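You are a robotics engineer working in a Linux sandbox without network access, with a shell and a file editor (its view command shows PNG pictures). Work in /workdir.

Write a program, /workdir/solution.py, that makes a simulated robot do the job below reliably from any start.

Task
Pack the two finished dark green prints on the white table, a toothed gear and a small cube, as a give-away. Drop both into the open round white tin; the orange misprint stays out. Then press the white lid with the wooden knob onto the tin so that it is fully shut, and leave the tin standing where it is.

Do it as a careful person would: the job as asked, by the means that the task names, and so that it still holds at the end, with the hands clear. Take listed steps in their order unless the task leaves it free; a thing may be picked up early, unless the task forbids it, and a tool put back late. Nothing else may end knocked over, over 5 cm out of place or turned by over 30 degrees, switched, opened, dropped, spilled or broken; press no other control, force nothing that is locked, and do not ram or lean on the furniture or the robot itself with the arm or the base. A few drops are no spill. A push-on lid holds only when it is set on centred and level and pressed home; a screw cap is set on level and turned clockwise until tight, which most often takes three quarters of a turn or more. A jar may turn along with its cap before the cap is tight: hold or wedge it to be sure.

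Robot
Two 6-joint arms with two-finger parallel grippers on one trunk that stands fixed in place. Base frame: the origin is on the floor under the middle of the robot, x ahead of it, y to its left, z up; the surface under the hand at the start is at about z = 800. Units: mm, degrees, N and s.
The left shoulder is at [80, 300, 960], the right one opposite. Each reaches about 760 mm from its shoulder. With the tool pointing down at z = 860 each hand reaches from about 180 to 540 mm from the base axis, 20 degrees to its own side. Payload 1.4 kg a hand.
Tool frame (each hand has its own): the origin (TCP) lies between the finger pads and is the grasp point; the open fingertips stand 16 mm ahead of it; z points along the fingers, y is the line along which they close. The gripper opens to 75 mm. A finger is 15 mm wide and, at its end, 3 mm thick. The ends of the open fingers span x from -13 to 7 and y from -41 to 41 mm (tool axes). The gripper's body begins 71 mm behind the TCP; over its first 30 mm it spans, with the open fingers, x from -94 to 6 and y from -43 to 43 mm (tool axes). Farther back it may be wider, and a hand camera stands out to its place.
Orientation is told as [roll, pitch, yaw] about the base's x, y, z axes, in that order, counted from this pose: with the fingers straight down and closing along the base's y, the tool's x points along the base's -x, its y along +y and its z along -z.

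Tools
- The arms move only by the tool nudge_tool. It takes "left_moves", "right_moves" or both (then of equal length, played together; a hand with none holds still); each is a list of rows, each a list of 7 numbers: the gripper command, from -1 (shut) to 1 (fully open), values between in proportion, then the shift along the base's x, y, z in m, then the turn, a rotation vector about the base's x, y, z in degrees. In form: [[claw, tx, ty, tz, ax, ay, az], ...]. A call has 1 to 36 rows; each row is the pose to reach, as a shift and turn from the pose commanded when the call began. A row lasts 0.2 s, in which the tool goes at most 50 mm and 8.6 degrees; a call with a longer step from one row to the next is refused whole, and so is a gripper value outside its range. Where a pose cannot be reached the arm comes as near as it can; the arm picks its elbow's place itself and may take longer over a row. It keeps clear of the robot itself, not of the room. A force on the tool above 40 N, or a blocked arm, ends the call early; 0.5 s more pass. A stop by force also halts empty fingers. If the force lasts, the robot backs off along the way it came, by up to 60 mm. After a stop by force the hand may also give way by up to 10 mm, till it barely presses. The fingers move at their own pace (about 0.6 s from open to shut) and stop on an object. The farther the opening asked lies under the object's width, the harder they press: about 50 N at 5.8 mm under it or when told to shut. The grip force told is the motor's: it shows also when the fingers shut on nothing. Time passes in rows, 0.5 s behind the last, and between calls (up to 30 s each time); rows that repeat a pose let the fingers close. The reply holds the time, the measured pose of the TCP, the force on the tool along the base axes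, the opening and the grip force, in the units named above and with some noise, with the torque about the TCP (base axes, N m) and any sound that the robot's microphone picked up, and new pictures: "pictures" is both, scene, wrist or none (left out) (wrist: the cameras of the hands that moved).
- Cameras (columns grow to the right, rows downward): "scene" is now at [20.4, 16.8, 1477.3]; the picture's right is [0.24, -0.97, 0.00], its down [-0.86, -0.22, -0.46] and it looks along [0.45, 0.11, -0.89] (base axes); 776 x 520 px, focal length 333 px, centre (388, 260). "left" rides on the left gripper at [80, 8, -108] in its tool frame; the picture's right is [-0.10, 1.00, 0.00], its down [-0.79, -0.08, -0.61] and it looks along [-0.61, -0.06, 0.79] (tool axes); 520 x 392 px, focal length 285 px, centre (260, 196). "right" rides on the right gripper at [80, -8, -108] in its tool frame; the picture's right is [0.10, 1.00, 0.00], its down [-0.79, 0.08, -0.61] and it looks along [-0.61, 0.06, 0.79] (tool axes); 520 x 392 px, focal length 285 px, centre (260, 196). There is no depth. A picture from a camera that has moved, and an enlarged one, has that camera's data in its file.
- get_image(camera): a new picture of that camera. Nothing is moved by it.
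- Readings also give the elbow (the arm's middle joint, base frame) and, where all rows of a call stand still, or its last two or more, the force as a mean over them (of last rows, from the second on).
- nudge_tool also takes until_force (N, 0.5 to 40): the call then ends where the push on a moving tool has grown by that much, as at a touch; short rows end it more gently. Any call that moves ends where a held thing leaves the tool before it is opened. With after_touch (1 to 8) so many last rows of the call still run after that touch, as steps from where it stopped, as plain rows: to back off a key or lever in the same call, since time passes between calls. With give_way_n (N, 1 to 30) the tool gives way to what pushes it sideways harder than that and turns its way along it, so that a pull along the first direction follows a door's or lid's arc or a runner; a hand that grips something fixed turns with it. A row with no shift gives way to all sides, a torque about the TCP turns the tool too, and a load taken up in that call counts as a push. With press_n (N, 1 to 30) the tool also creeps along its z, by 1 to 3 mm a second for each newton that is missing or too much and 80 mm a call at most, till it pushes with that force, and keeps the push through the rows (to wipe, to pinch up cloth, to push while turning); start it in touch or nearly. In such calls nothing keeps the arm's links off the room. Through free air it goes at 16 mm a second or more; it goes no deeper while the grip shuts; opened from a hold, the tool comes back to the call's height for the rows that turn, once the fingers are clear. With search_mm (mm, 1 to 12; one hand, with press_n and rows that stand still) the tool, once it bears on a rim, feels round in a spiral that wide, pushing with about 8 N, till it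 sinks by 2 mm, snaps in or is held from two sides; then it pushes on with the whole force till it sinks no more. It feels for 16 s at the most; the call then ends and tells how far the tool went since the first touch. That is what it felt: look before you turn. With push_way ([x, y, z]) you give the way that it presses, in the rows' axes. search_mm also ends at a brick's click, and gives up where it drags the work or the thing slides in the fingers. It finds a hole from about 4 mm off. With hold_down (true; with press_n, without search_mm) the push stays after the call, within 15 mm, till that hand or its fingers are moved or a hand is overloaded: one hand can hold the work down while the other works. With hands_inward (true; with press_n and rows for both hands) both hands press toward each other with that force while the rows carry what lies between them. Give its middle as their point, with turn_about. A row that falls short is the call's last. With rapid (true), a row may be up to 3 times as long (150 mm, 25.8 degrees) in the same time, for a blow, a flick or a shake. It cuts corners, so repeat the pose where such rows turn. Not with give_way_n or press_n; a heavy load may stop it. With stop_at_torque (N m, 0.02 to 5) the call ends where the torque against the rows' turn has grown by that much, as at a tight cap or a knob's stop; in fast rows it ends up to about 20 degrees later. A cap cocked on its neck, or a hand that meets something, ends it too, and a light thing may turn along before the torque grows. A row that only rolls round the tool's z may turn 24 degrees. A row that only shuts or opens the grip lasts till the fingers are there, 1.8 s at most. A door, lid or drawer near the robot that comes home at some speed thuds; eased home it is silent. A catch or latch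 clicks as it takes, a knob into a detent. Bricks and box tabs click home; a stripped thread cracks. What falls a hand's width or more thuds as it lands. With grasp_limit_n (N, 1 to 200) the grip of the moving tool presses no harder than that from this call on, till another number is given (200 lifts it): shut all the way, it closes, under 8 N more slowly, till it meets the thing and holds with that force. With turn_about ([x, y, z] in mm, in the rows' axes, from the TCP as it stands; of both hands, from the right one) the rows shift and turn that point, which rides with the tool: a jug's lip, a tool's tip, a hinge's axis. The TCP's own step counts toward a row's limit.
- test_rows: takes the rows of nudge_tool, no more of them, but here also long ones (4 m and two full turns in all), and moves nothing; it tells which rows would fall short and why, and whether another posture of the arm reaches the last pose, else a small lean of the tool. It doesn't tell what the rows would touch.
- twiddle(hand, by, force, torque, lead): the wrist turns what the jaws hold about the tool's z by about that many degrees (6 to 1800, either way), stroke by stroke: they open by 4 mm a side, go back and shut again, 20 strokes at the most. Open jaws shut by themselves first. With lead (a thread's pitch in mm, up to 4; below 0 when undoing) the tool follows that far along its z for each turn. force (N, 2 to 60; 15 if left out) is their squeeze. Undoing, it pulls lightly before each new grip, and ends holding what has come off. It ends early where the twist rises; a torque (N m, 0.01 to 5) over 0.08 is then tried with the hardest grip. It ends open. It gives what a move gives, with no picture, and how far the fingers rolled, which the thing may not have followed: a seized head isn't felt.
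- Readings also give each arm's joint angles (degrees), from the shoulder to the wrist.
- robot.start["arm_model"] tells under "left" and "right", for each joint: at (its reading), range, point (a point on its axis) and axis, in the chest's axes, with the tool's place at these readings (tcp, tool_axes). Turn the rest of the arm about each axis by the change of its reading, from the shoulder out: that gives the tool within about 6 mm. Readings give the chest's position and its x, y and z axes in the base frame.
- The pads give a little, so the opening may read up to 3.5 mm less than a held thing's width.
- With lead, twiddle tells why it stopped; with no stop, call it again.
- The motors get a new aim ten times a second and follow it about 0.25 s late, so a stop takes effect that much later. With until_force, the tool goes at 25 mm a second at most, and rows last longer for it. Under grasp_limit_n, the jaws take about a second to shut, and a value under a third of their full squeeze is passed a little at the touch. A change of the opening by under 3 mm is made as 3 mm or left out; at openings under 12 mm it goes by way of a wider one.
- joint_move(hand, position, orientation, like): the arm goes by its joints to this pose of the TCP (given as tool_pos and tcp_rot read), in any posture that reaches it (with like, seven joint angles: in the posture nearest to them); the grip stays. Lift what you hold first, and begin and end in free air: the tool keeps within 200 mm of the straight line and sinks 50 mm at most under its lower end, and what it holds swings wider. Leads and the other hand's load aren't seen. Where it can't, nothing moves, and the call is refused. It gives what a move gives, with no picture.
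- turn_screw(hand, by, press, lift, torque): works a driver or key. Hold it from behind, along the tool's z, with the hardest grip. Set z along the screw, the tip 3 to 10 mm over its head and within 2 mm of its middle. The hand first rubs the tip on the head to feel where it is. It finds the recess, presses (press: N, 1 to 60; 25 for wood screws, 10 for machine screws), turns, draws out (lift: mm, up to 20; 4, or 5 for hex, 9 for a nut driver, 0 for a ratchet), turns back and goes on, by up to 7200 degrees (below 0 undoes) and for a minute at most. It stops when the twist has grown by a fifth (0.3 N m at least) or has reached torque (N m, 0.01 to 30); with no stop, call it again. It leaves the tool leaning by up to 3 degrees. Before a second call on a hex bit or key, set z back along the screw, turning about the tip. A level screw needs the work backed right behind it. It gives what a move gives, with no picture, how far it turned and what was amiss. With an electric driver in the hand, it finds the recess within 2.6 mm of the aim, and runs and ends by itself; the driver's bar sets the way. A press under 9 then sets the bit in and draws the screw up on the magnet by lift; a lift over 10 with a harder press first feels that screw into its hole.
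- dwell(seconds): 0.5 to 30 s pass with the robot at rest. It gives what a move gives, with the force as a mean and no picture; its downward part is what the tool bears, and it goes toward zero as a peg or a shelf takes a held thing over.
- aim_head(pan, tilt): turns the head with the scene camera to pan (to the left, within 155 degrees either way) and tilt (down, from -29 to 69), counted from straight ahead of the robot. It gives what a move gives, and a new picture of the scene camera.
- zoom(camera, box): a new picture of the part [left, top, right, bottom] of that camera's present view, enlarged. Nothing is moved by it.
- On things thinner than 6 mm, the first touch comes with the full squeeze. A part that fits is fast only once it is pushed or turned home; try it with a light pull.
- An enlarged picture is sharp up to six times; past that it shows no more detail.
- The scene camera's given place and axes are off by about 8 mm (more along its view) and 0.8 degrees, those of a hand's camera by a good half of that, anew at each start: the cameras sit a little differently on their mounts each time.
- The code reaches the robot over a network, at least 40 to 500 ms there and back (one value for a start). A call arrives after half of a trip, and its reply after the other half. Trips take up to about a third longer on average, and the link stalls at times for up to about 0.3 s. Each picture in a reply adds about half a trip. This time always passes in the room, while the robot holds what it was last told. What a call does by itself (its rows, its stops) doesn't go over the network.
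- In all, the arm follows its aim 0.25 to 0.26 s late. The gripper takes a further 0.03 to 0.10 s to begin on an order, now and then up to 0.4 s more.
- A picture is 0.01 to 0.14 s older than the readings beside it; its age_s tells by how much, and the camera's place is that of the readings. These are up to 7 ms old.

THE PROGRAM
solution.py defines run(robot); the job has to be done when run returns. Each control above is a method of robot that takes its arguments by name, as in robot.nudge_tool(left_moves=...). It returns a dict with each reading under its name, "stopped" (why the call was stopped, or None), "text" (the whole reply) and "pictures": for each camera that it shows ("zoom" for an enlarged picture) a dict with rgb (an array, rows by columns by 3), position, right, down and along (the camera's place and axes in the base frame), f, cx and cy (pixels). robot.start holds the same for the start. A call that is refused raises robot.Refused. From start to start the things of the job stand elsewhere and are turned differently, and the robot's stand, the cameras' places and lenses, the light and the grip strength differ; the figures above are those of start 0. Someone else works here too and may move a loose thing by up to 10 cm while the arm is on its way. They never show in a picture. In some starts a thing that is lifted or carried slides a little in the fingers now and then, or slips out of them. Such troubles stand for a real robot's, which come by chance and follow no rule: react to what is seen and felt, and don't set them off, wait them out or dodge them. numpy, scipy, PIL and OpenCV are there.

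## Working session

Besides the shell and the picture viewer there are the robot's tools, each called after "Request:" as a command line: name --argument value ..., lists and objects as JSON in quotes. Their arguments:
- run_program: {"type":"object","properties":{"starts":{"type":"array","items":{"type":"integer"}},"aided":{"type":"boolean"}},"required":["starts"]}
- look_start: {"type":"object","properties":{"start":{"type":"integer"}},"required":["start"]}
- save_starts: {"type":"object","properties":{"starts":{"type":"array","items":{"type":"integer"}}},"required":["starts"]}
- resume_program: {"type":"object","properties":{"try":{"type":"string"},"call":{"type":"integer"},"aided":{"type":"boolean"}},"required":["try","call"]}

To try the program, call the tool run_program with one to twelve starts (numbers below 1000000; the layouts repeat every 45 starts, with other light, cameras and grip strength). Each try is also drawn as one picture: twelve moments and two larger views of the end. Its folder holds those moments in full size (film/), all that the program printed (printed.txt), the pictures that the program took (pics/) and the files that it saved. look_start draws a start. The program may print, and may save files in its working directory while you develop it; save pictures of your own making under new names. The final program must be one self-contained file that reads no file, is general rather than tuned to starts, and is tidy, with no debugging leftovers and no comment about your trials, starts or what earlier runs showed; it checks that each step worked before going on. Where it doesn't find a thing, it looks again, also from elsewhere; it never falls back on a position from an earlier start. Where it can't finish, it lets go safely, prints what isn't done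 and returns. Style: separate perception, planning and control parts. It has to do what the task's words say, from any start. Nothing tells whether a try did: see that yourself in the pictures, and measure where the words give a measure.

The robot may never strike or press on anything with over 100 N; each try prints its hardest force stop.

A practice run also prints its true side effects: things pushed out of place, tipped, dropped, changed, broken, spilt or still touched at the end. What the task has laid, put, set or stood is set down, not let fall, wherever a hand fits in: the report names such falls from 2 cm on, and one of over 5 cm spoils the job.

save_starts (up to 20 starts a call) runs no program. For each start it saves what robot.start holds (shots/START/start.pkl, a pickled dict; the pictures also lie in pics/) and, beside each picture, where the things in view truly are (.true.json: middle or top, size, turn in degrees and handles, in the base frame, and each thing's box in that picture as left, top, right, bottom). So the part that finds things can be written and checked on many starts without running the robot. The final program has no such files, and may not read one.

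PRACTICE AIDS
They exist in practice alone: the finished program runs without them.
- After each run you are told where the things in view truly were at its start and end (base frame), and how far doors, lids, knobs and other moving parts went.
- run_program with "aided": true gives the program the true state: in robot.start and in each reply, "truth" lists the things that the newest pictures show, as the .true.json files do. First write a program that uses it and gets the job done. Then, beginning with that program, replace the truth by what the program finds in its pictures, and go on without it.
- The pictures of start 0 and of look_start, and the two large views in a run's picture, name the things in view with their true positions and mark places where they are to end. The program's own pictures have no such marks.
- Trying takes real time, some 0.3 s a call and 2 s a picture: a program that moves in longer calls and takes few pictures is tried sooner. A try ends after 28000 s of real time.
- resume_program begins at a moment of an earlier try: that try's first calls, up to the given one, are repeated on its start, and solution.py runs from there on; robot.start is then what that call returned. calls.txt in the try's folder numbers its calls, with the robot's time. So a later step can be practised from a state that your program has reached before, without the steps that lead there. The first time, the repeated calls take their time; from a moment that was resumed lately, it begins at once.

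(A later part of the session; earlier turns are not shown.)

```bash
cd /workdir && grep -v "fit \|above\|side " runs/014_start1016/out.txt | cut -c1-230 | sed -n 5,100p
```

```text
#8 survey {'cube': (array([480.5,  32.3]), None), 'tin': (array([466.4, -62.9]), None), 'gear': (array([454.5, 108.7]), None), 'lid': (array([ 577.6, -208.6]), None)} 27
PLAN gear ('right', 46, 30) true None
  #9 take right d 535 at [445.8  97.9 902.8] miss [-1.6  0.1 -0.9  0.1 -0.1  0.4] F [-3.3, -5.6, -0.4] w 74.9
#10 mount right [-0.3 -3.   2.2 -0.2  0.1 -0.1] 0.67
#11 sight gear sup 0.68 vis 1.00 pos [451.7 104.1 796.9] step [-2.8 -4.5 -3.1 -0.2  2.8 -7. ] tilt [-0.   2.8] 
  #12 take right d 4 at [442.   96.4 901.6] miss [ 1.9 -2.2  0.3  0.1  0.5 -0.5] F [-2.6, -1.0, -0.6] w 52.1
  #13 settle right d 69 at [448.2  96.6 833.2] miss [-0.   2.7  0.2  0.  -0.4  0.1] F [-0.5, 0.3, 2.1] w 52.1
#14 sight gear sup 0.75 vis 1.00 pos [457.1 102.9 797.2] step [ 5.4 -1.2  0.3 -0.2  0.6  3.1] tilt [-0.4  3.4] 
  #15 settle right d 6 at [453.1  97.8 830.9] miss [ 0.8  0.5  2.8  0.   0.1 -0.2] F [0.0, 1.0, -0.1] w 52.1
#16 sight gear sup 0.75 vis 1.00 pos [458.3 103.1 798. ] step [ 1.2  0.2  0.8  0.  -0.1  0.5] tilt [-0.4  3.3] 
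  #17 settle right d 13 at [458.9 103.  820.9] miss [-2.9 -3.4 -2.9 -0.6  0.6 -0. ] F [-4.1, -2.2, 0.7] w 52.1
  #18 settle right d 5 at [454.7  98.1 815.8] miss [ 1.3  1.5  2.2  0.4 -0.4  0.1] F [-2.1, -2.4, 0.1] w 52.1
  #19 settle right d 3 at [455.8  99.8 816.8] miss [ 0.2 -0.2  1.2  0.  -0.  -0. ] F [-3.3, -1.6, -0.8] w 52.1
#20 shut gear 30.0 true None
  #21 take right d 86 at [452.1  94.2 899.1] miss [-1.  -0.4  2.8  0.2 -0.2 -0. ] F [-7.0, -5.6, -2.4] w 30.0
  #22 drop right d 164 at [473.4 -68.1 904.2] miss [-2.8 -0.1  0.2 -0.3  0.4 -0.2] F [2.3, 1.7, -0.5] w 30.0
#23 sight tin sup 0.74 vis 0.70 pos [468.9 -66.  793.6] step [-1.3  2.5 -4.4 -0.   2.7 -4.3] tilt [0.1 2.7] 
  #24 drop right d 3 at [470.4 -65.5 908.2] miss [ 0.5 -0.3 -3.8 -0.   0.4  0.1] F [-3.9, -1.6, -0.4] w 30.0
#25 sight tin sup 0.72 vis 0.71 pos [467.3 -66.5 794.7] step [-1.6 -0.6  1.1  0.1  0.6  3.5] tilt [-0.   3.3] 
  #26 settle right d 5 at [472.3 -65.9 902.8] miss [ 2.  -0.4  1.6 -0.1 -0.2 -0.3] F [-4.6, -1.3, -0.7] w 30.0
  #27 settle right d 75 at [472.1 -67.3 824.7] miss [ 2.2  1.   2.9  0.3 -0.7 -0. ] F [-1.0, -0.1, 0.8] w 30.0
  #29 drop right d 80 at [474.1 -67.2 905.1] miss [ 0.2  0.9 -0.7  0.  -0.   0.1] F [2.5, 1.0, -1.4] w 39.1
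  #30 rise right d 35 at [474.9 -67.8 938. ] miss [-0.8  0.6  2.1 -0.   0.1 -0.3] F [-2.9, -1.5, -1.7] w 39.1
  #31 park right d 385 at [ 320.6 -417.9  953.2] miss [-0.6 -2.1 -3.2  0.3  0.1 -0.4] F [2.5, -0.2, 0.0] w 39.1
#33 survey {'cube': (array([480.5,  32.3]), None), 'tin': (array([466.2, -64.3]), None), 'lid': (array([ 577.7, -208.5]), None)} 27
PLAN cube ('left', -32, 35) true None
  #34 take left d 405 at [462.7  44.1 903.9] miss [ 0.5 -0.8 -0.8  0.   0.  -0.4] F [-2.3, 3.2, 0.3] w 74.9
#35 mount left [-0.3  3.6  0.6 -0.1  0.3  0. ] 0.62
#36 sight cube sup 0.91 vis 1.00 pos [489.1  32.5 792.9] step [ 8.6  0.2 -7.1  0.1  0.3 -0.1] tilt [0.1 0.3] 
  #37 take left d 8 at [471.3  42.8 902.6] miss [-0.2  1.3  0.5  0.2  0.3 -0. ] F [-4.7, 2.0, -0.8] w 46.0
  #38 settle left d 65 at [480.4  39.1 837.4] miss [ 0.4 -1.2  0.6 -0.1  0.4  0.2] F [-0.4, -0.1, 1.8] w 46.0
#39 sight cube sup 0.93 vis 1.00 pos [488.8  34.5 795.7] step [-0.3  2.   2.9  0.8  1.   0.2] tilt [0.8 1.3] 
  #40 settle left d 21 at [483.7  37.7 815.2] miss [ 0.8 -0.4  1.8 -0.1 -0.   0.2] F [-3.8, 1.9, 0.6] w 46.0
#41 shut cube 21.3 true None
  #42 take left d 89 at [474.9  46.  898.9] miss [-2.2 -1.2  4.3 -0.3 -0.3 -0.1] F [-0.9, 0.2, -1.9] w 21.3
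  #43 drop left d 105 at [471.1 -57.6 906.5] miss [-0.2 -1.3 -2.1  0.1  0.3 -0.1] F [-5.3, 4.2, -1.3] w 21.3
#44 sight tin sup 0.77 vis 0.67 pos [473.6 -63.2 797. ] step [-0.9 -1.2  1.3  0.7  0.4  7.5] tilt [0.7 0.4] 
  #45 drop left d 4 at [471.7 -60.8 903.9] miss [-0.9 -0.3  0.5 -0.2 -0.  -0.2] F [-5.0, 5.3, -1.2] w 21.3
#46 sight tin sup 0.76 vis 0.67 pos [473.  -62.8 797.8] step [-0.6  0.4  0.7 -0.1  0.1  2.5] tilt [0.6 0.5] 
  #47 settle left d 1 at [471.4 -60.9 902.6] miss [-0.4 -0.3  1.9 -0.1 -0.1  0.1] F [3.3, -2.1, 0.7] w 21.3
  #48 settle left d 64 at [475.3 -66.1 839.7] miss [ 1.1  0.2 -0.5 -0.2 -0.2  0.1] F [-1.1, 1.9, 1.3] w 21.3
  #50 drop left d 67 at [472.7 -61.  901.2] miss [-1.7 -0.2  3.3  0.   0.1 -0. ] F [1.6, -0.6, -0.6] w 30.0
  #51 rise left d 35 at [469.8 -57.5 936.7] miss [-0.  -0.9 -0.5 -0.2 -0.2  0. ] F [0.9, -1.2, -2.1] w 30.0
  #52 park left d 501 at [321.1 418.7 951.9] miss [-1.1  1.3 -1.9 -0.3  0.4  0.6] F [2.6, 0.5, 0.4] w 30.0
#53 survey {'tin': (array([466.2, -64.3]), None), 'lid': (array([ 577.6, -208.7]), None)} 27
PLAN lid ('right', 10, 25) true None
  #54 take right d 325 at [ 568.  -211.1  929.8] miss [ 0.6  0.8 -0.8 -0.  -0.   0. ] F [-6.7, -1.8, -1.8] w 46.4
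#54 mount right [-0.3 -3.   2.2 -0.2  0.1 -0.1] 0.67
#55 sight lid sup 0.55 vis 0.73 pos [ 582.6 -208.6  793.2] step [ 5.   0.1 -6.8  0.7  3.7  3.4] tilt [0.6 3.7] 
  #56 take right d 12 at [ 579.5 -208.5  929.9] miss [ 0.5 -1.7 -1.  -0.2 -0.  -0.2] F [-4.8, -0.7, -0.7] w 46.4
  #57 settle right d 67 at [ 582.2 -210.2  860.9] miss [-1.1  0.3  1.9 -0.   0.2  0.2] F [-4.8, -0.1, -1.0] w 46.4
#58 sight lid sup 0.69 vis 0.98 pos [ 586.5 -211.1  794.8] step [ 3.9 -2.5  1.7  0.7  0.4  1.2] tilt [1.2 4.2] 
  #59 settle right d 6 at [ 586.1 -211.8  864.5] miss [-0.6 -1.1 -0.1  0.2  0.1 -0.2] F [-6.3, -0.4, -0.4] w 46.4
#60 sight lid sup 0.73 vis 1.00 pos [ 586.6 -210.7  795.5] step [ 0.1  0.4  0.7 -0.2  0.3 -2.8] tilt [1.2 4.4] 
  #61 settle right d 22 at [ 586.  -212.5  843.9] miss [ 0.1  0.1 -1.3 -0.1 -0.2  0.1] F [0.6, -0.1, 1.5] w 46.4
#62 shut lid 19.8 true None
  #63 take right d 88 at [ 585.5 -213.1  920.8] miss [-0.4  0.5  8.1  0.2 -0.9 -0.2] F [6.9, 0.3, 1.4] w 19.8
  #64 cover right d 187 at [460.9 -75.3 933.9] miss [ 8.2  5.5 14.8  1.4 -2.4  0. ] F [-2.4, -1.3, -4.4] w 19.8
  #65 cover left d 297 at [364.4 127.9 985.4] miss [-0.6 -1.3 -3.4  0.1  0.4 -0. ] F [1.4, 0.0, 1.2] w 30.0
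#66 sight tin sup 0.85 vis 0.80 pos [440.8 -19.5 791.3] step [-34.4  46.7  -4.2   0.6   0.9  -0.1] tilt [0.6 0.9] 
#68 GAUGE [ 32.66 -53.98  39.78] t[-1.  -3.5] 
  #69 centre_lid right d 65 at [435.7 -19.9 919.1] miss [-1.4 -0.1 -3.6 -0.1  0.7 -0.2] F [-5.3, -3.5, -1.3] w 19.8
  #70 come_down miss [ 0.1 -3.5 -4.3 -0.7  0.1 -0.4] elbow 60
  #71 come_down miss [ 0.9 -1.1  0.5  0.2  0.2  0.1] elbow 60
#73 GAUGE [-2.31  4.97  8.26] t[-0.3 -0.3] 
  #74 come_down miss [-1.  -1.1  0.3 -0.1  0.2 -0.1] elbow 61
  #75 come_down miss [ 0.6  1.1 -1.2 -0.  -0.1  0.1] elbow 61
#77 GAUGE [-0.1  -1.34  7.09] t[0.2 0.2] 
  #78 come_down miss [-0.7 -0.1  0.2  0.  -0.3 -0. ] elbow 61
  #79 come_down miss [1.  0.3 1.5 0.1 0.2 0.1] elbow 62
#81 GAUGE [-0.82 -0.52  4.02] t[-0.  0.] 
  #82 come_down miss [-0.  -0.5 -2.3  0.   0.2  0. ] elbow 61
#84 GAUGE [0.04 0.19 8.53] t[ 0.2 -0.3] 
  #85 sink 15.5 moved [  0.7   0.5 -15.5  -0.    0.   -0.2]  tin None
  #86 sink 7.0 moved [-0.4 -0.4 -6.5  0.   0.   0. ]  tin None
  #87 bear 2 True miss [ 0.7 -1.   0.3  0.   0.1 -0.1] F [1.4, -0.1, 2.6] lid None None tin None
  #88 bear 3 True miss [ 0.7 -0.9  0.4  0.1  0.2 -0.1] F [1.5, 0.3, 3.5] lid None None tin None
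  !! call 89 ['heard: snap'] None
  #89 bear 4 True miss [ 1.3 -0.2  1.3  0.2 -0.  -0.1] F [2.4, 2.6, 4.9] lid None None tin None
  #90 bear 0.7 True miss [-0.2 -0.6 -0.1  0.   0.   0. ] F [-2.2, -2.2, -0.4] lid None None tin None
  #92 rise right d 35 at [434.2 -22.8 924. ] miss [-1.  -0.7 -1.8 -0.   0.1 -0.1] F [0.3, -1.1, -2.0] w 30.8
HOME True 
  #94 park left d 297 at [321.9 419.3 949.2] miss [-1.9  0.7  0.8  0.  -0.3 -0. ] F [-1.3, -1.3, -0.9] w 30.0
  #95 rise right d 35 at [435.1 -22.5 962.2] miss [-0.9 -0.3 -2.7 -0.2  0.7  0. ] F [-0.2, -0.7, -1.7] w 30.8
  #96 park right d 414 at [ 318.8 -417.9  954.5] miss [ 1.2 -2.1 -4.5  0.   0.3 -0.2] F [3.0, -0.4, 1.0] w 30.8
PRINT Both prints are packed and the tin is shut.
```

View /workdir/runs/014_start1016/film.png

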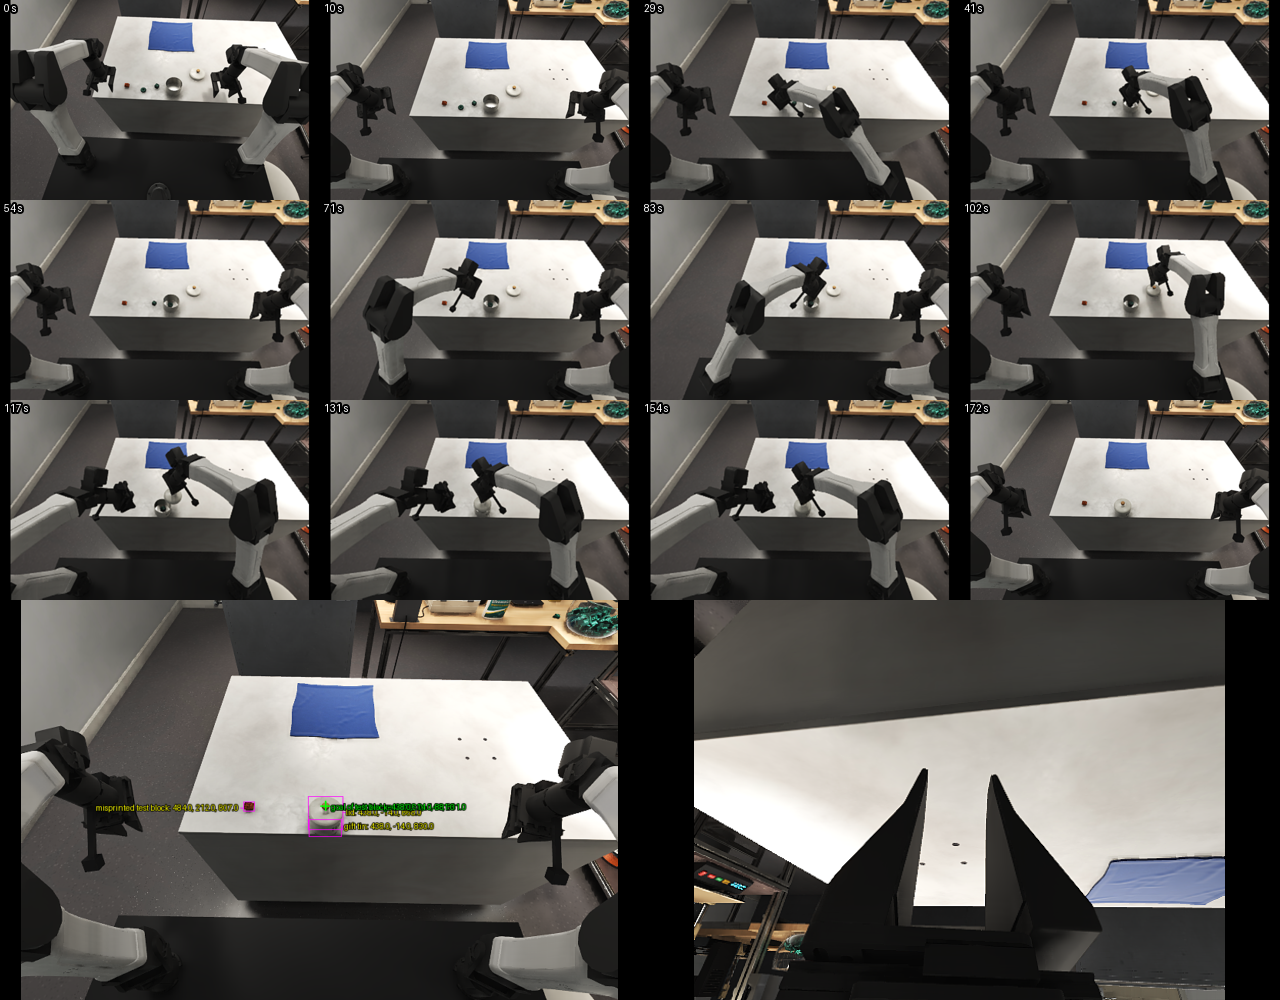

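```bash
cd /workdir; ls; wc -l src/*.py dev/*.py; cat build.sh; cat src/a_geometry.py
```

```text
build.sh
dev
pics
runs
shots
solution.py
src
start0
   103 src/a_geometry.py
   501 src/b_perception.py
   370 src/c_planning.py
   533 src/d_control.py
    39 dev/base.py
    59 dev/fit0.py
    16 dev/gstat.py
    91 dev/hook.py
    26 dev/kin0.py
    24 dev/kin1.py
    20 dev/lagdata.py
    67 dev/lib.py
    16 dev/lidcases.py
    11 dev/m.py
    15 dev/mont.py
    26 dev/probe_align.py
    20 dev/prof.py
    14 dev/t_fing.py
    16 dev/t_lag2.py
    10 dev/t_lag3.py
    18 dev/t_lid.py
    14 dev/t_mount.py
    20 dev/t_plan.py
    12 dev/t_prints.py
    25 dev/t_rank.py
    16 dev/t_ring.py
     7 dev/t_scene.py
     6 dev/tab.py
    14 dev/tinmoves.py
    34 dev/tips.py
    12 dev/v_gauge.py
    11 dev/v_lid.py
     8 dev/v_sight.py
  2174 total
#!/bin/bash
# usage: build.sh [extra files]
cd /workdir; cat src/a_geometry.py <(echo) src/b_perception.py <(echo;echo) src/c_planning.py src/d_control.py "$@" > solution.py; python3 -c "import solution"
"""Pack the green gear and cube into the round tin and press its lid on.

Units are mm, degrees and N, in the robot's base frame. The head camera maps
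the table. Each reach is then guided by the camera of the hand that makes it,
which places things relative to the fingers and so cancels the arm's errors.
"""
from dataclasses import dataclass
from itertools import permutations, product

import cv2
import numpy as np
from scipy.ndimage import gaussian_filter1d, map_coordinates
from scipy.spatial.transform import Rotation

# =============================================================================
# Geometry
# =============================================================================

UP = np.array([0.0, 0.0, 1.0])
TOOL_DOWN = np.diag([-1.0, 1.0, -1.0])

TABLE_Z = 800.0
WORK_AREA = ((220.0, 800.0), (-430.0, 480.0))

TIN_RADIUS, TIN_HEIGHT = 45.0, 60.0
LID_RADIUS, LID_OVERLAP = 48.0, 14.0
KNOB_RADIUS, KNOB_Z = 10.6, 38.0

MAX_OPENING = 75.0
FINGERTIP_Z = 16.0


def turn(vector):
    """Rotation matrix of a rotation vector in degrees."""
    return Rotation.from_rotvec(np.asarray(vector, float), degrees=True).as_matrix()


def turn_vector(matrix):
    return Rotation.from_matrix(matrix).as_rotvec(degrees=True)


def turn_onto(a, b):
    """The smallest rotation that takes the unit vector a to b."""
    return Rotation.align_vectors([b], [a])[0].as_matrix()


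def angle_between(a, b):
    return np.degrees(np.arccos(np.clip(a @ b, -1.0, 1.0)))


def level_distance(a, b):
    return float(np.hypot(a[0] - b[0], a[1] - b[1]))


class Pose:
    """A position and an orientation."""

    def __init__(self, position=(0.0, 0.0, 0.0), axes=np.eye(3)):
        self.position = np.array(position, float)
        self.axes = np.array(axes, float)

    def __matmul__(self, other):
        return Pose(self.apply(other.position), self.axes @ other.axes)

    @property
    def axis(self):
        return self.axes[:, 2]

    def apply(self, points):
        return np.asarray(points, float) @ self.axes.T + self.position

    def inverse(self):
        return Pose(-self.position @ self.axes, self.axes.T)

    def shifted(self, shift):
        return Pose(self.position + shift, self.axes)

    def unspun(self):
        """This pose without the turn about its own z axis, as for a round thing."""
        return Pose(self.position, turn_onto(UP, self.axis))

    def stepped(self, step):
        """This pose after a step: three shifts and a turn about its origin."""
        return Pose(self.position + step[:3], turn(step[3:]) @ self.axes)

    def step_to(self, other):
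        return np.concatenate([other.position - self.position,
                               turn_vector(other.axes @ self.axes.T)])


def lathe(*profile, count=72):
    """Points on a round body with the given (radius, height) profile."""
    angles = np.linspace(0, 2 * np.pi, count, endpoint=False)
    return np.array([(r * np.cos(a), r * np.sin(a), z) for r, z in profile for a in angles])


def finger_section(side, opening, back):
    """The corners of a finger's cross-section so far behind its tip, in tool axes."""
    thickness = 3.0 + 0.1 * back + 0.0023 * back ** 2
    return [(x, side * (opening / 2 + y), FINGERTIP_Z - back)
            for x in (7.0, -5.0 - 0.8 * back) for y in (0.0, thickness)]
```

```bash
cd /workdir; cat src/c_planning.py
```

```text
# =============================================================================
# Planning
# =============================================================================

SHOULDERS = {"left": np.array([60.0, 300.0, 960.0]), "right": np.array([60.0, -300.0, 960.0])}
SHOULDER_OFFSET, UPPER_ARM, FOREARM, WRIST_LINK = 20.0, 264.0, 252.2, 74.0
WRIST_IN_TOOL = np.array([-44.0, 0.0, -166.3])
# Joints: swing, shoulder, elbow, wrist pitch, wrist yaw, roll.
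JOINT_LOW = np.array([-120.0, -80.0, 0.0, -164.0, -88.0, -118.0])
JOINT_HIGH = np.array([120.0, 117.0, 161.0, 11.7, 88.0, 118.0])

TRAVEL_Z = TABLE_Z + TIN_HEIGHT + 22          # hands and what they carry travel above this
PAD_POINT = np.array([0.0, 0.0, 10.0])        # the spot between the pads that takes a thing
HAND_CAMERA = np.array([80.0, 0.0, -108.0])
LOW_CORNER = np.array([7.0, 0.0, FINGERTIP_Z])
ROW_TIME = 0.2
RELAY_COST = 300.0                            # of setting a thing down for another grip
LEANS = (10, 15, 20, 25, 30, 35, 40, 44, 48, 52, 55)


@dataclass
class Kind:
    """How a thing is gripped, and the room that it takes."""
    radius: float
    height: float
    tip_height: float = 0.0     # of the fingertips over its foot, when gripped
    opening: float = 0.0        # of the fingers, as they come down round it
    widths: tuple = ()          # the openings at which they can be holding it


KINDS = {
    "gear": Kind(16.5, 11.0, 2.5, 52.0, (24.0, 35.0)),
    "cube": Kind(15.0, 20.0, 4.0, 46.0, (16.0, 31.0)),
    "lid": Kind(LID_RADIUS, 44.0, 29.5, 46.0, (15.0, 23.0)),
    "tin": Kind(TIN_RADIUS + 0.5, TIN_HEIGHT),
}


def attitude(heading, lean):
    """Tool axes with the fingers closing level, leaning out by `lean` toward `heading`."""
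    return turn(UP * heading) @ turn([0, -lean, 0]) @ TOOL_DOWN


def bearing(side, place):
    return np.degrees(np.arctan2(*(place - SHOULDERS[side])[1::-1]))


def inverse_kinematics(side, pose):
    """The joint angles for a tool pose, and the reach (mm) that is left to spare."""
    wrist = pose.apply(WRIST_IN_TOOL) - SHOULDERS[side]
    swing = np.arctan2(wrist[1], wrist[0])
    pitch, yaw, roll = Rotation.from_matrix(
        turn(-UP * np.degrees(swing)) @ pose.axes @ TOOL_DOWN).as_euler("YXZ")
    out = np.hypot(*wrist[:2]) - SHOULDER_OFFSET + WRIST_LINK * np.sin(pitch)
    up = wrist[2] + WRIST_LINK * np.cos(pitch)
    span = np.hypot(out, up)
    elbow = np.arccos(np.clip((span ** 2 - UPPER_ARM ** 2 - FOREARM ** 2)
                              / (2 * UPPER_ARM * FOREARM), -1, 1))
    rise = np.arctan2(up, out) + np.arctan2(FOREARM * np.sin(elbow),
                                            UPPER_ARM + FOREARM * np.cos(elbow))
    joints = np.degrees([swing, np.pi / 2 - rise, elbow, rise - elbow + pitch, yaw, roll])
    return joints, UPPER_ARM + FOREARM - span


def forward_kinematics(side, joints):
    swing, shoulder, elbow, wrist_pitch, yaw, roll = np.radians(joints)
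    rise = np.pi / 2 - shoulder
    pitch = wrist_pitch - rise + elbow
    out = (SHOULDER_OFFSET + UPPER_ARM * np.cos(rise) + FOREARM * np.cos(rise - elbow)
           - WRIST_LINK * np.sin(pitch))
    up = UPPER_ARM * np.sin(rise) + FOREARM * np.sin(rise - elbow) - WRIST_LINK * np.cos(pitch)
    plane = turn(UP * joints[0])
    axes = plane @ Rotation.from_euler("YXZ", [pitch, yaw, roll]).as_matrix() @ TOOL_DOWN
    return Pose(SHOULDERS[side] + plane @ [out, 0, up] - axes @ WRIST_IN_TOOL, axes)


def reach_margin(side, pose):
    """Roughly how far (mm) the tool could move before the arm meets a limit."""
    joints, spare = inverse_kinematics(side, pose)
    return min(spare, 2.0 * np.minimum(joints - JOINT_LOW, JOINT_HIGH - joints).min())


def finger_points(opening):
    """Points all over the two fingers, in tool axes."""
    sections = np.array([finger_section(side, opening, back)
                         for side in (-1, 1) for back in range(0, 77, 4)])
    return np.vstack([sections[:, :2] * (1 - share) + sections[:, 2:] * share
                      for share in (0.0, 0.25, 0.5, 0.75, 1.0)]).reshape(-1, 3)


BODY_POINTS = np.vstack([grid((6, -19, -44, -69, -94), (-62, -31, 0, 31, 62), (-65,)),
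                         grid((68, 97), (-22, 0, 22), (-98, -128))])     # gripper and camera


def hand_points(opening):
    return np.vstack([finger_points(opening), BODY_POINTS])


class Layout:
    """Where things stand: their poses by kind, and the clutter as rows of x, y, radius, top."""

    def __init__(self, things, clutter):
        self.things = things
        self.clutter = np.reshape(clutter, (-1, 4))

    def shifted(self, shift):
        return Layout({kind: pose.shifted(shift) for kind, pose in self.things.items()},
                      self.clutter + np.insert(shift, 2, 0.0))

    def obstacles(self, but=None):
        """Everything as upright cylinders, in rows like the clutter's."""
        rows = [self.clutter]
        for kind, pose in self.things.items():
            x, y, z = pose.position
            if kind == "lid" != but:
                rows += [(x, y, LID_RADIUS, z + 24), (x, y, KNOB_RADIUS, z + KINDS[kind].height)]
            elif kind != but:
                rows.append((x, y, KINDS[kind].radius, z + KINDS[kind].height))
        return np.vstack(rows)


def clearance(points, obstacles):
    """The least distance from the points to the cylinders; below zero where they cut in."""
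    points = points.reshape(-1, 3)
    points = points[points[:, 2] < obstacles[:, 3].max(initial=0) + 30]
    beside = np.linalg.norm(points[:, None, :2] - obstacles[:, :2], axis=2) - obstacles[:, 2]
    above = points[:, 2:] - obstacles[:, 3]
    outside = np.hypot(np.maximum(beside, 0), np.maximum(above, 0))
    return (outside + np.minimum(np.maximum(beside, above), 0)).min(initial=30.0)


def in_sight(tool, point, obstacles):
    """Whether the hand's camera has a free view of a point and of a print's width round it."""
    line = np.linspace(tool.apply(HAND_CAMERA), point, 30)
    return clearance(line, obstacles[obstacles[:, 3] > point[2] + 20]) > 14


def shortfall(value, wanted):
    return max(0.0, wanted - value)


def cheapest(options, judge):
    """The best of (cost, option) pairs, where `judge` adds a cost or rules an option out."""
    best, least = None, np.inf
    for cost, option in sorted(options, key=lambda pair: pair[0]):
        if cost >= least:
            break
        verdict = judge(option)
        if verdict is not None and cost + verdict[0] < least:
            least, best = cost + verdict[0], verdict[1]
    return best, least


def lean_cost(lean):
    return 0.25 * abs(lean - 20) + 0.5 * shortfall(40, lean)


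@dataclass
class Reach:
    """A tool pose to work at, and the pose at travelling height from which to come down."""
    side: str
    heading: float
    lean: float
    pose: Pose
    hover: Pose


def raised(pose, rise):
    """The pose above a working pose, drawn back a little where the tool leans far out."""
    outward = pose.axis * [1, 1, 0] / max(np.hypot(*pose.axis[:2]), 1e-6)
    return pose.shifted(rise * (UP - outward * 0.012 * shortfall(20, angle_between(pose.axis, -UP))))


def hover_over(pose, below=0.0):
    """The pose at travelling height for a hand whose load hangs so far below its fingertips."""
    lowest = min(pose.apply(hand_points(0))[:, 2].min(), pose.apply(LOW_CORNER)[2] - below)
    return raised(pose, max(TRAVEL_Z - lowest, 35.0))


def grip_pose(kind, thing, heading, lean, short=0.0):
    """The tool pose with a thing between the ends of the pads, `short` mm short of its middle."""
    axes = attitude(heading, lean)
    pad = axes @ PAD_POINT + turn(UP * heading) @ [short, 0, 0]
    upright = Pose((-pad[0], -pad[1], KINDS[kind].tip_height - (axes @ LOW_CORNER)[2]), axes)
    return thing.unspun() @ upright


def plan_grip(side, kind, thing, obstacles, leans=LEANS, like=None):
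    """The best way for one arm to take a thing, and its cost; `like` is a reach to keep to."""
    straight = bearing(side, thing.position)
    faces = np.degrees(np.arctan2(thing.axes[1, 0], thing.axes[0, 0]))
    headings = [*(straight + np.arange(-100, 101, 10))]
    if kind == "cube":
        headings += [*(straight + (faces - straight) % 90 + np.array([-180, -90, 0, 90]))]
    if like:
        headings.append(like.heading)
    options = []
    for heading, lean, short in product(headings, leans, (0.0,) if kind == "lid" else (0.0, 5.0)):
        cost = lean_cost(lean) + 0.06 * abs(heading - straight) + 1.5 * short
        if kind == "cube":
            cost += 0.012 * ((heading - faces + 45) % 90 - 45) ** 2
        if like and (heading, lean) != (like.heading, like.lean):
            cost += 3 + 0.05 * abs(heading - like.heading)
        options.append((cost, (heading, lean, short)))
    hand = hand_points(KINDS[kind].opening)

    def judge(option):
        pose = grip_pose(kind, thing, *option)
        if reach_margin(side, pose) < 2:
            return None
        hover = hover_over(pose, below=KINDS[kind].tip_height)
        margin = min(reach_margin(side, pose), reach_margin(side, hover))
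        headroom = ((pose.apply(BODY_POINTS) - thing.position) @ thing.axis).min()
        if margin < 2 or headroom < -2:
            return None
        way = np.linspace(0, 1, 6)[:, None, None] * (hover.position - pose.position)
        room = clearance(pose.apply(hand) + way, obstacles)
        if room < -3:
            return None
        blind = sum(not in_sight(tool, thing.apply(UP * 10), obstacles)
                    for tool in (hover, pose.shifted(UP * 20)))
        return (0.02 * shortfall(margin, 35) ** 2 + 0.15 * shortfall(room, 18) ** 2
                + 0.1 * shortfall(headroom, 14) ** 2 + 8 * blind,
                Reach(side, *option[:2], pose, hover))

    return cheapest(options, judge)


def plan_drop(side, tin, opening, deepest, obstacles):
    """How to hold a print as deep in the tin as the fingers fit at the opening that frees it."""
    straight = bearing(side, tin.position)
    headings = straight + np.array([0, -25, 25, -50, 50])
    options = [(lean_cost(lean) + 0.06 * abs(heading - straight) + 0.6 * (deepest - depth),
                (heading, lean, depth))
               for heading, lean, depth in product(headings, LEANS, np.arange(deepest, 11, -2))]
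    hand = hand_points(opening)

    def judge(option):
        heading, lean, depth = option
        axes = attitude(heading, lean)
        points = hand @ axes.T
        height = TIN_HEIGHT - depth - (axes @ LOW_CORNER)[2]
        sunk = points[(points[:, 2] + height < TIN_HEIGHT + 2)
                      & (np.linalg.norm(hand, axis=1) < 100)]
        middle, radius = cv2.minEnclosingCircle(sunk[:, :2].astype(np.float32))
        if radius > TIN_RADIUS - 7.5:
            return None
        pose = tin.unspun() @ Pose((-middle[0], -middle[1], height), axes)
        hover = hover_over(pose, below=5.0)
        margin = min(reach_margin(side, pose), reach_margin(side, hover))
        room = clearance(pose.apply(BODY_POINTS), obstacles)
        if margin < 2 or room < 4:
            return None
        return (0.02 * shortfall(margin, 35) ** 2 + 0.1 * shortfall(room, 15) ** 2,
                Reach(side, heading, lean, pose, hover))

    return cheapest(options, judge)


def plan_placing(side, held, goal, obstacles=np.zeros((0, 4))):
    """How to stand a thing that is at `held` in the tool on a goal pose, turned as suits the arm."""
    up = held.axis
    lean = np.degrees(np.arctan2(-up[0], -up[2]))
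    straight = bearing(side, goal.position)

    def judge(heading):
        axes = attitude(heading, lean)
        axes = turn_onto(axes @ up, goal.axis) @ axes
        pose = Pose(goal.position - axes @ held.position, axes)
        hover = raised(pose, max(TRAVEL_Z - goal.position[2], 45))
        margin = min(reach_margin(side, pose.shifted(UP * 25)), reach_margin(side, hover))
        room = clearance(pose.apply(hand_points(50)), obstacles)
        if margin < 2 or room < 4:
            return None
        return (0.02 * shortfall(margin, 35) ** 2 + 0.1 * shortfall(room, 15) ** 2,
                Reach(side, heading, lean, pose, hover))

    return cheapest([(0.06 * abs(offset), straight + offset) for offset in range(-40, 41, 20)], judge)


def plan_print(kind, layout):
    """The grip on a print with which its arm can best go on to the tin."""
    obstacles = layout.obstacles(but=kind)
    plans = []
    for side in SHOULDERS:
        grip, cost = plan_grip(side, kind, layout.things[kind], obstacles)
        if grip:
            onward = plan_drop(side, layout.things["tin"], 40, 46, obstacles)[1]
            plans.append((cost + min(onward, RELAY_COST), grip))
    return min(plans, key=lambda plan: plan[0], default=(np.inf, None))[1]


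def plan_lid(layout):
    """The grip on the lid with which its arm can best go on to the tin."""
    lid, tin = layout.things["lid"], layout.things["tin"]
    rim = tin.shifted(tin.axis * TIN_HEIGHT)
    plans = []
    for side, lean in product(SHOULDERS, LEANS):
        grip, cost = plan_grip(side, "lid", lid, layout.obstacles(but="lid"), (lean,))
        if grip:
            onward = plan_placing(side, grip.pose.inverse() @ lid, rim)[1]
            plans.append((cost + min(onward, RELAY_COST), grip))
    return min(plans, key=lambda plan: plan[0], default=(np.inf, None))[1]


def plan_taking(kind, layout):
    """The grip to begin with. A thing may be nearer than the head camera has it."""
    inward = -layout.things[kind].position * [1, 1, 0]
    for nearer in (0, 15, 30):
        guess = layout.shifted(inward / np.linalg.norm(inward) * nearer)
        grip = plan_lid(guess) if kind == "lid" else plan_print(kind, guess)
        if grip:
            return grip
    return None


def plan_setting_down(side, kind, held, layout):
    """How to stand a held thing on a free spot, if possible one that both arms reach."""
    obstacles = layout.obstacles()
    spots = grid(np.arange(320, 521, 25), np.arange(-300, 301, 25), [TABLE_Z])
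    room = (np.linalg.norm(spots[:, None, :2] - obstacles[:, :2], axis=2)
            - obstacles[:, 2]).min(axis=1, initial=200) - KINDS[kind].radius

    def judge(spot):
        reach, cost = plan_placing(side, held, Pose(spot), obstacles)
        return reach and (cost, reach)

    return cheapest([(0.1 * level_distance(spot, (420, 0)) + shortfall(free, 70), spot)
                     for spot, free in zip(spots, room) if free > 30], judge)[0]


def parking_pose(side):
    """Where a hand waits, clear of the head camera's view of the table."""
    outward = np.sign(SHOULDERS[side][1])
    return Pose((320.0, 420.0 * outward, 950.0), attitude(20 * outward, 15))


def plan_watch(side, point, across, elevations=(20, 28, 36)):
    """A pose from whose camera a point shows below the fingers, seen across a heading."""
    inward = -np.sign(SHOULDERS[side][1])

    def judge(option):
        heading, distance, elevation = option
        axes = attitude(heading, 72 - elevation)
        eye = point + distance * turn(UP * heading) @ turn([0, elevation, 0]) @ [-1, 0, 0]
        pose = Pose(eye - axes @ HAND_CAMERA, axes)
        wrist = pose.apply(WRIST_IN_TOOL)
        margin = min(reach_margin(side, pose), wrist[0] - 200, 680 - abs(wrist[1]))
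        return (0.01 * shortfall(margin, 35) ** 2, pose) if margin > 5 else None

    return cheapest([(0.3 * abs(abs(heading - across) - 90) + 0.05 * abs(distance - 380) + elevation,
                      (heading, distance, elevation))
                     for heading, distance, elevation in product(
                         inward * np.arange(15, 121, 5), range(330, 651, 50), elevations)], judge)[0]


def path(side, start, goal, speed):
    """Poses a row apart that ease from start to goal, swinging round the shoulder."""
    pivot = Pose(SHOULDERS[side])

    def swung(pose, angle):
        return pivot @ Pose(axes=turn(UP * angle)) @ pivot.inverse() @ pose

    swing = bearing(side, goal.position) - bearing(side, start.position)
    step = start.step_to(swung(goal, -swing))
    whole = start.step_to(goal)
    length = max(np.linalg.norm(whole[:3]), 5.5 * np.linalg.norm(whole[3:]))
    count = int(min(2 + np.pi / 2 * length / (speed * ROW_TIME), 34))
    shares = (1 - np.cos(np.linspace(0, np.pi, count + 1)[1:])) / 2
    return [swung(start.stepped(step * share), swing * share) for share in shares]
```

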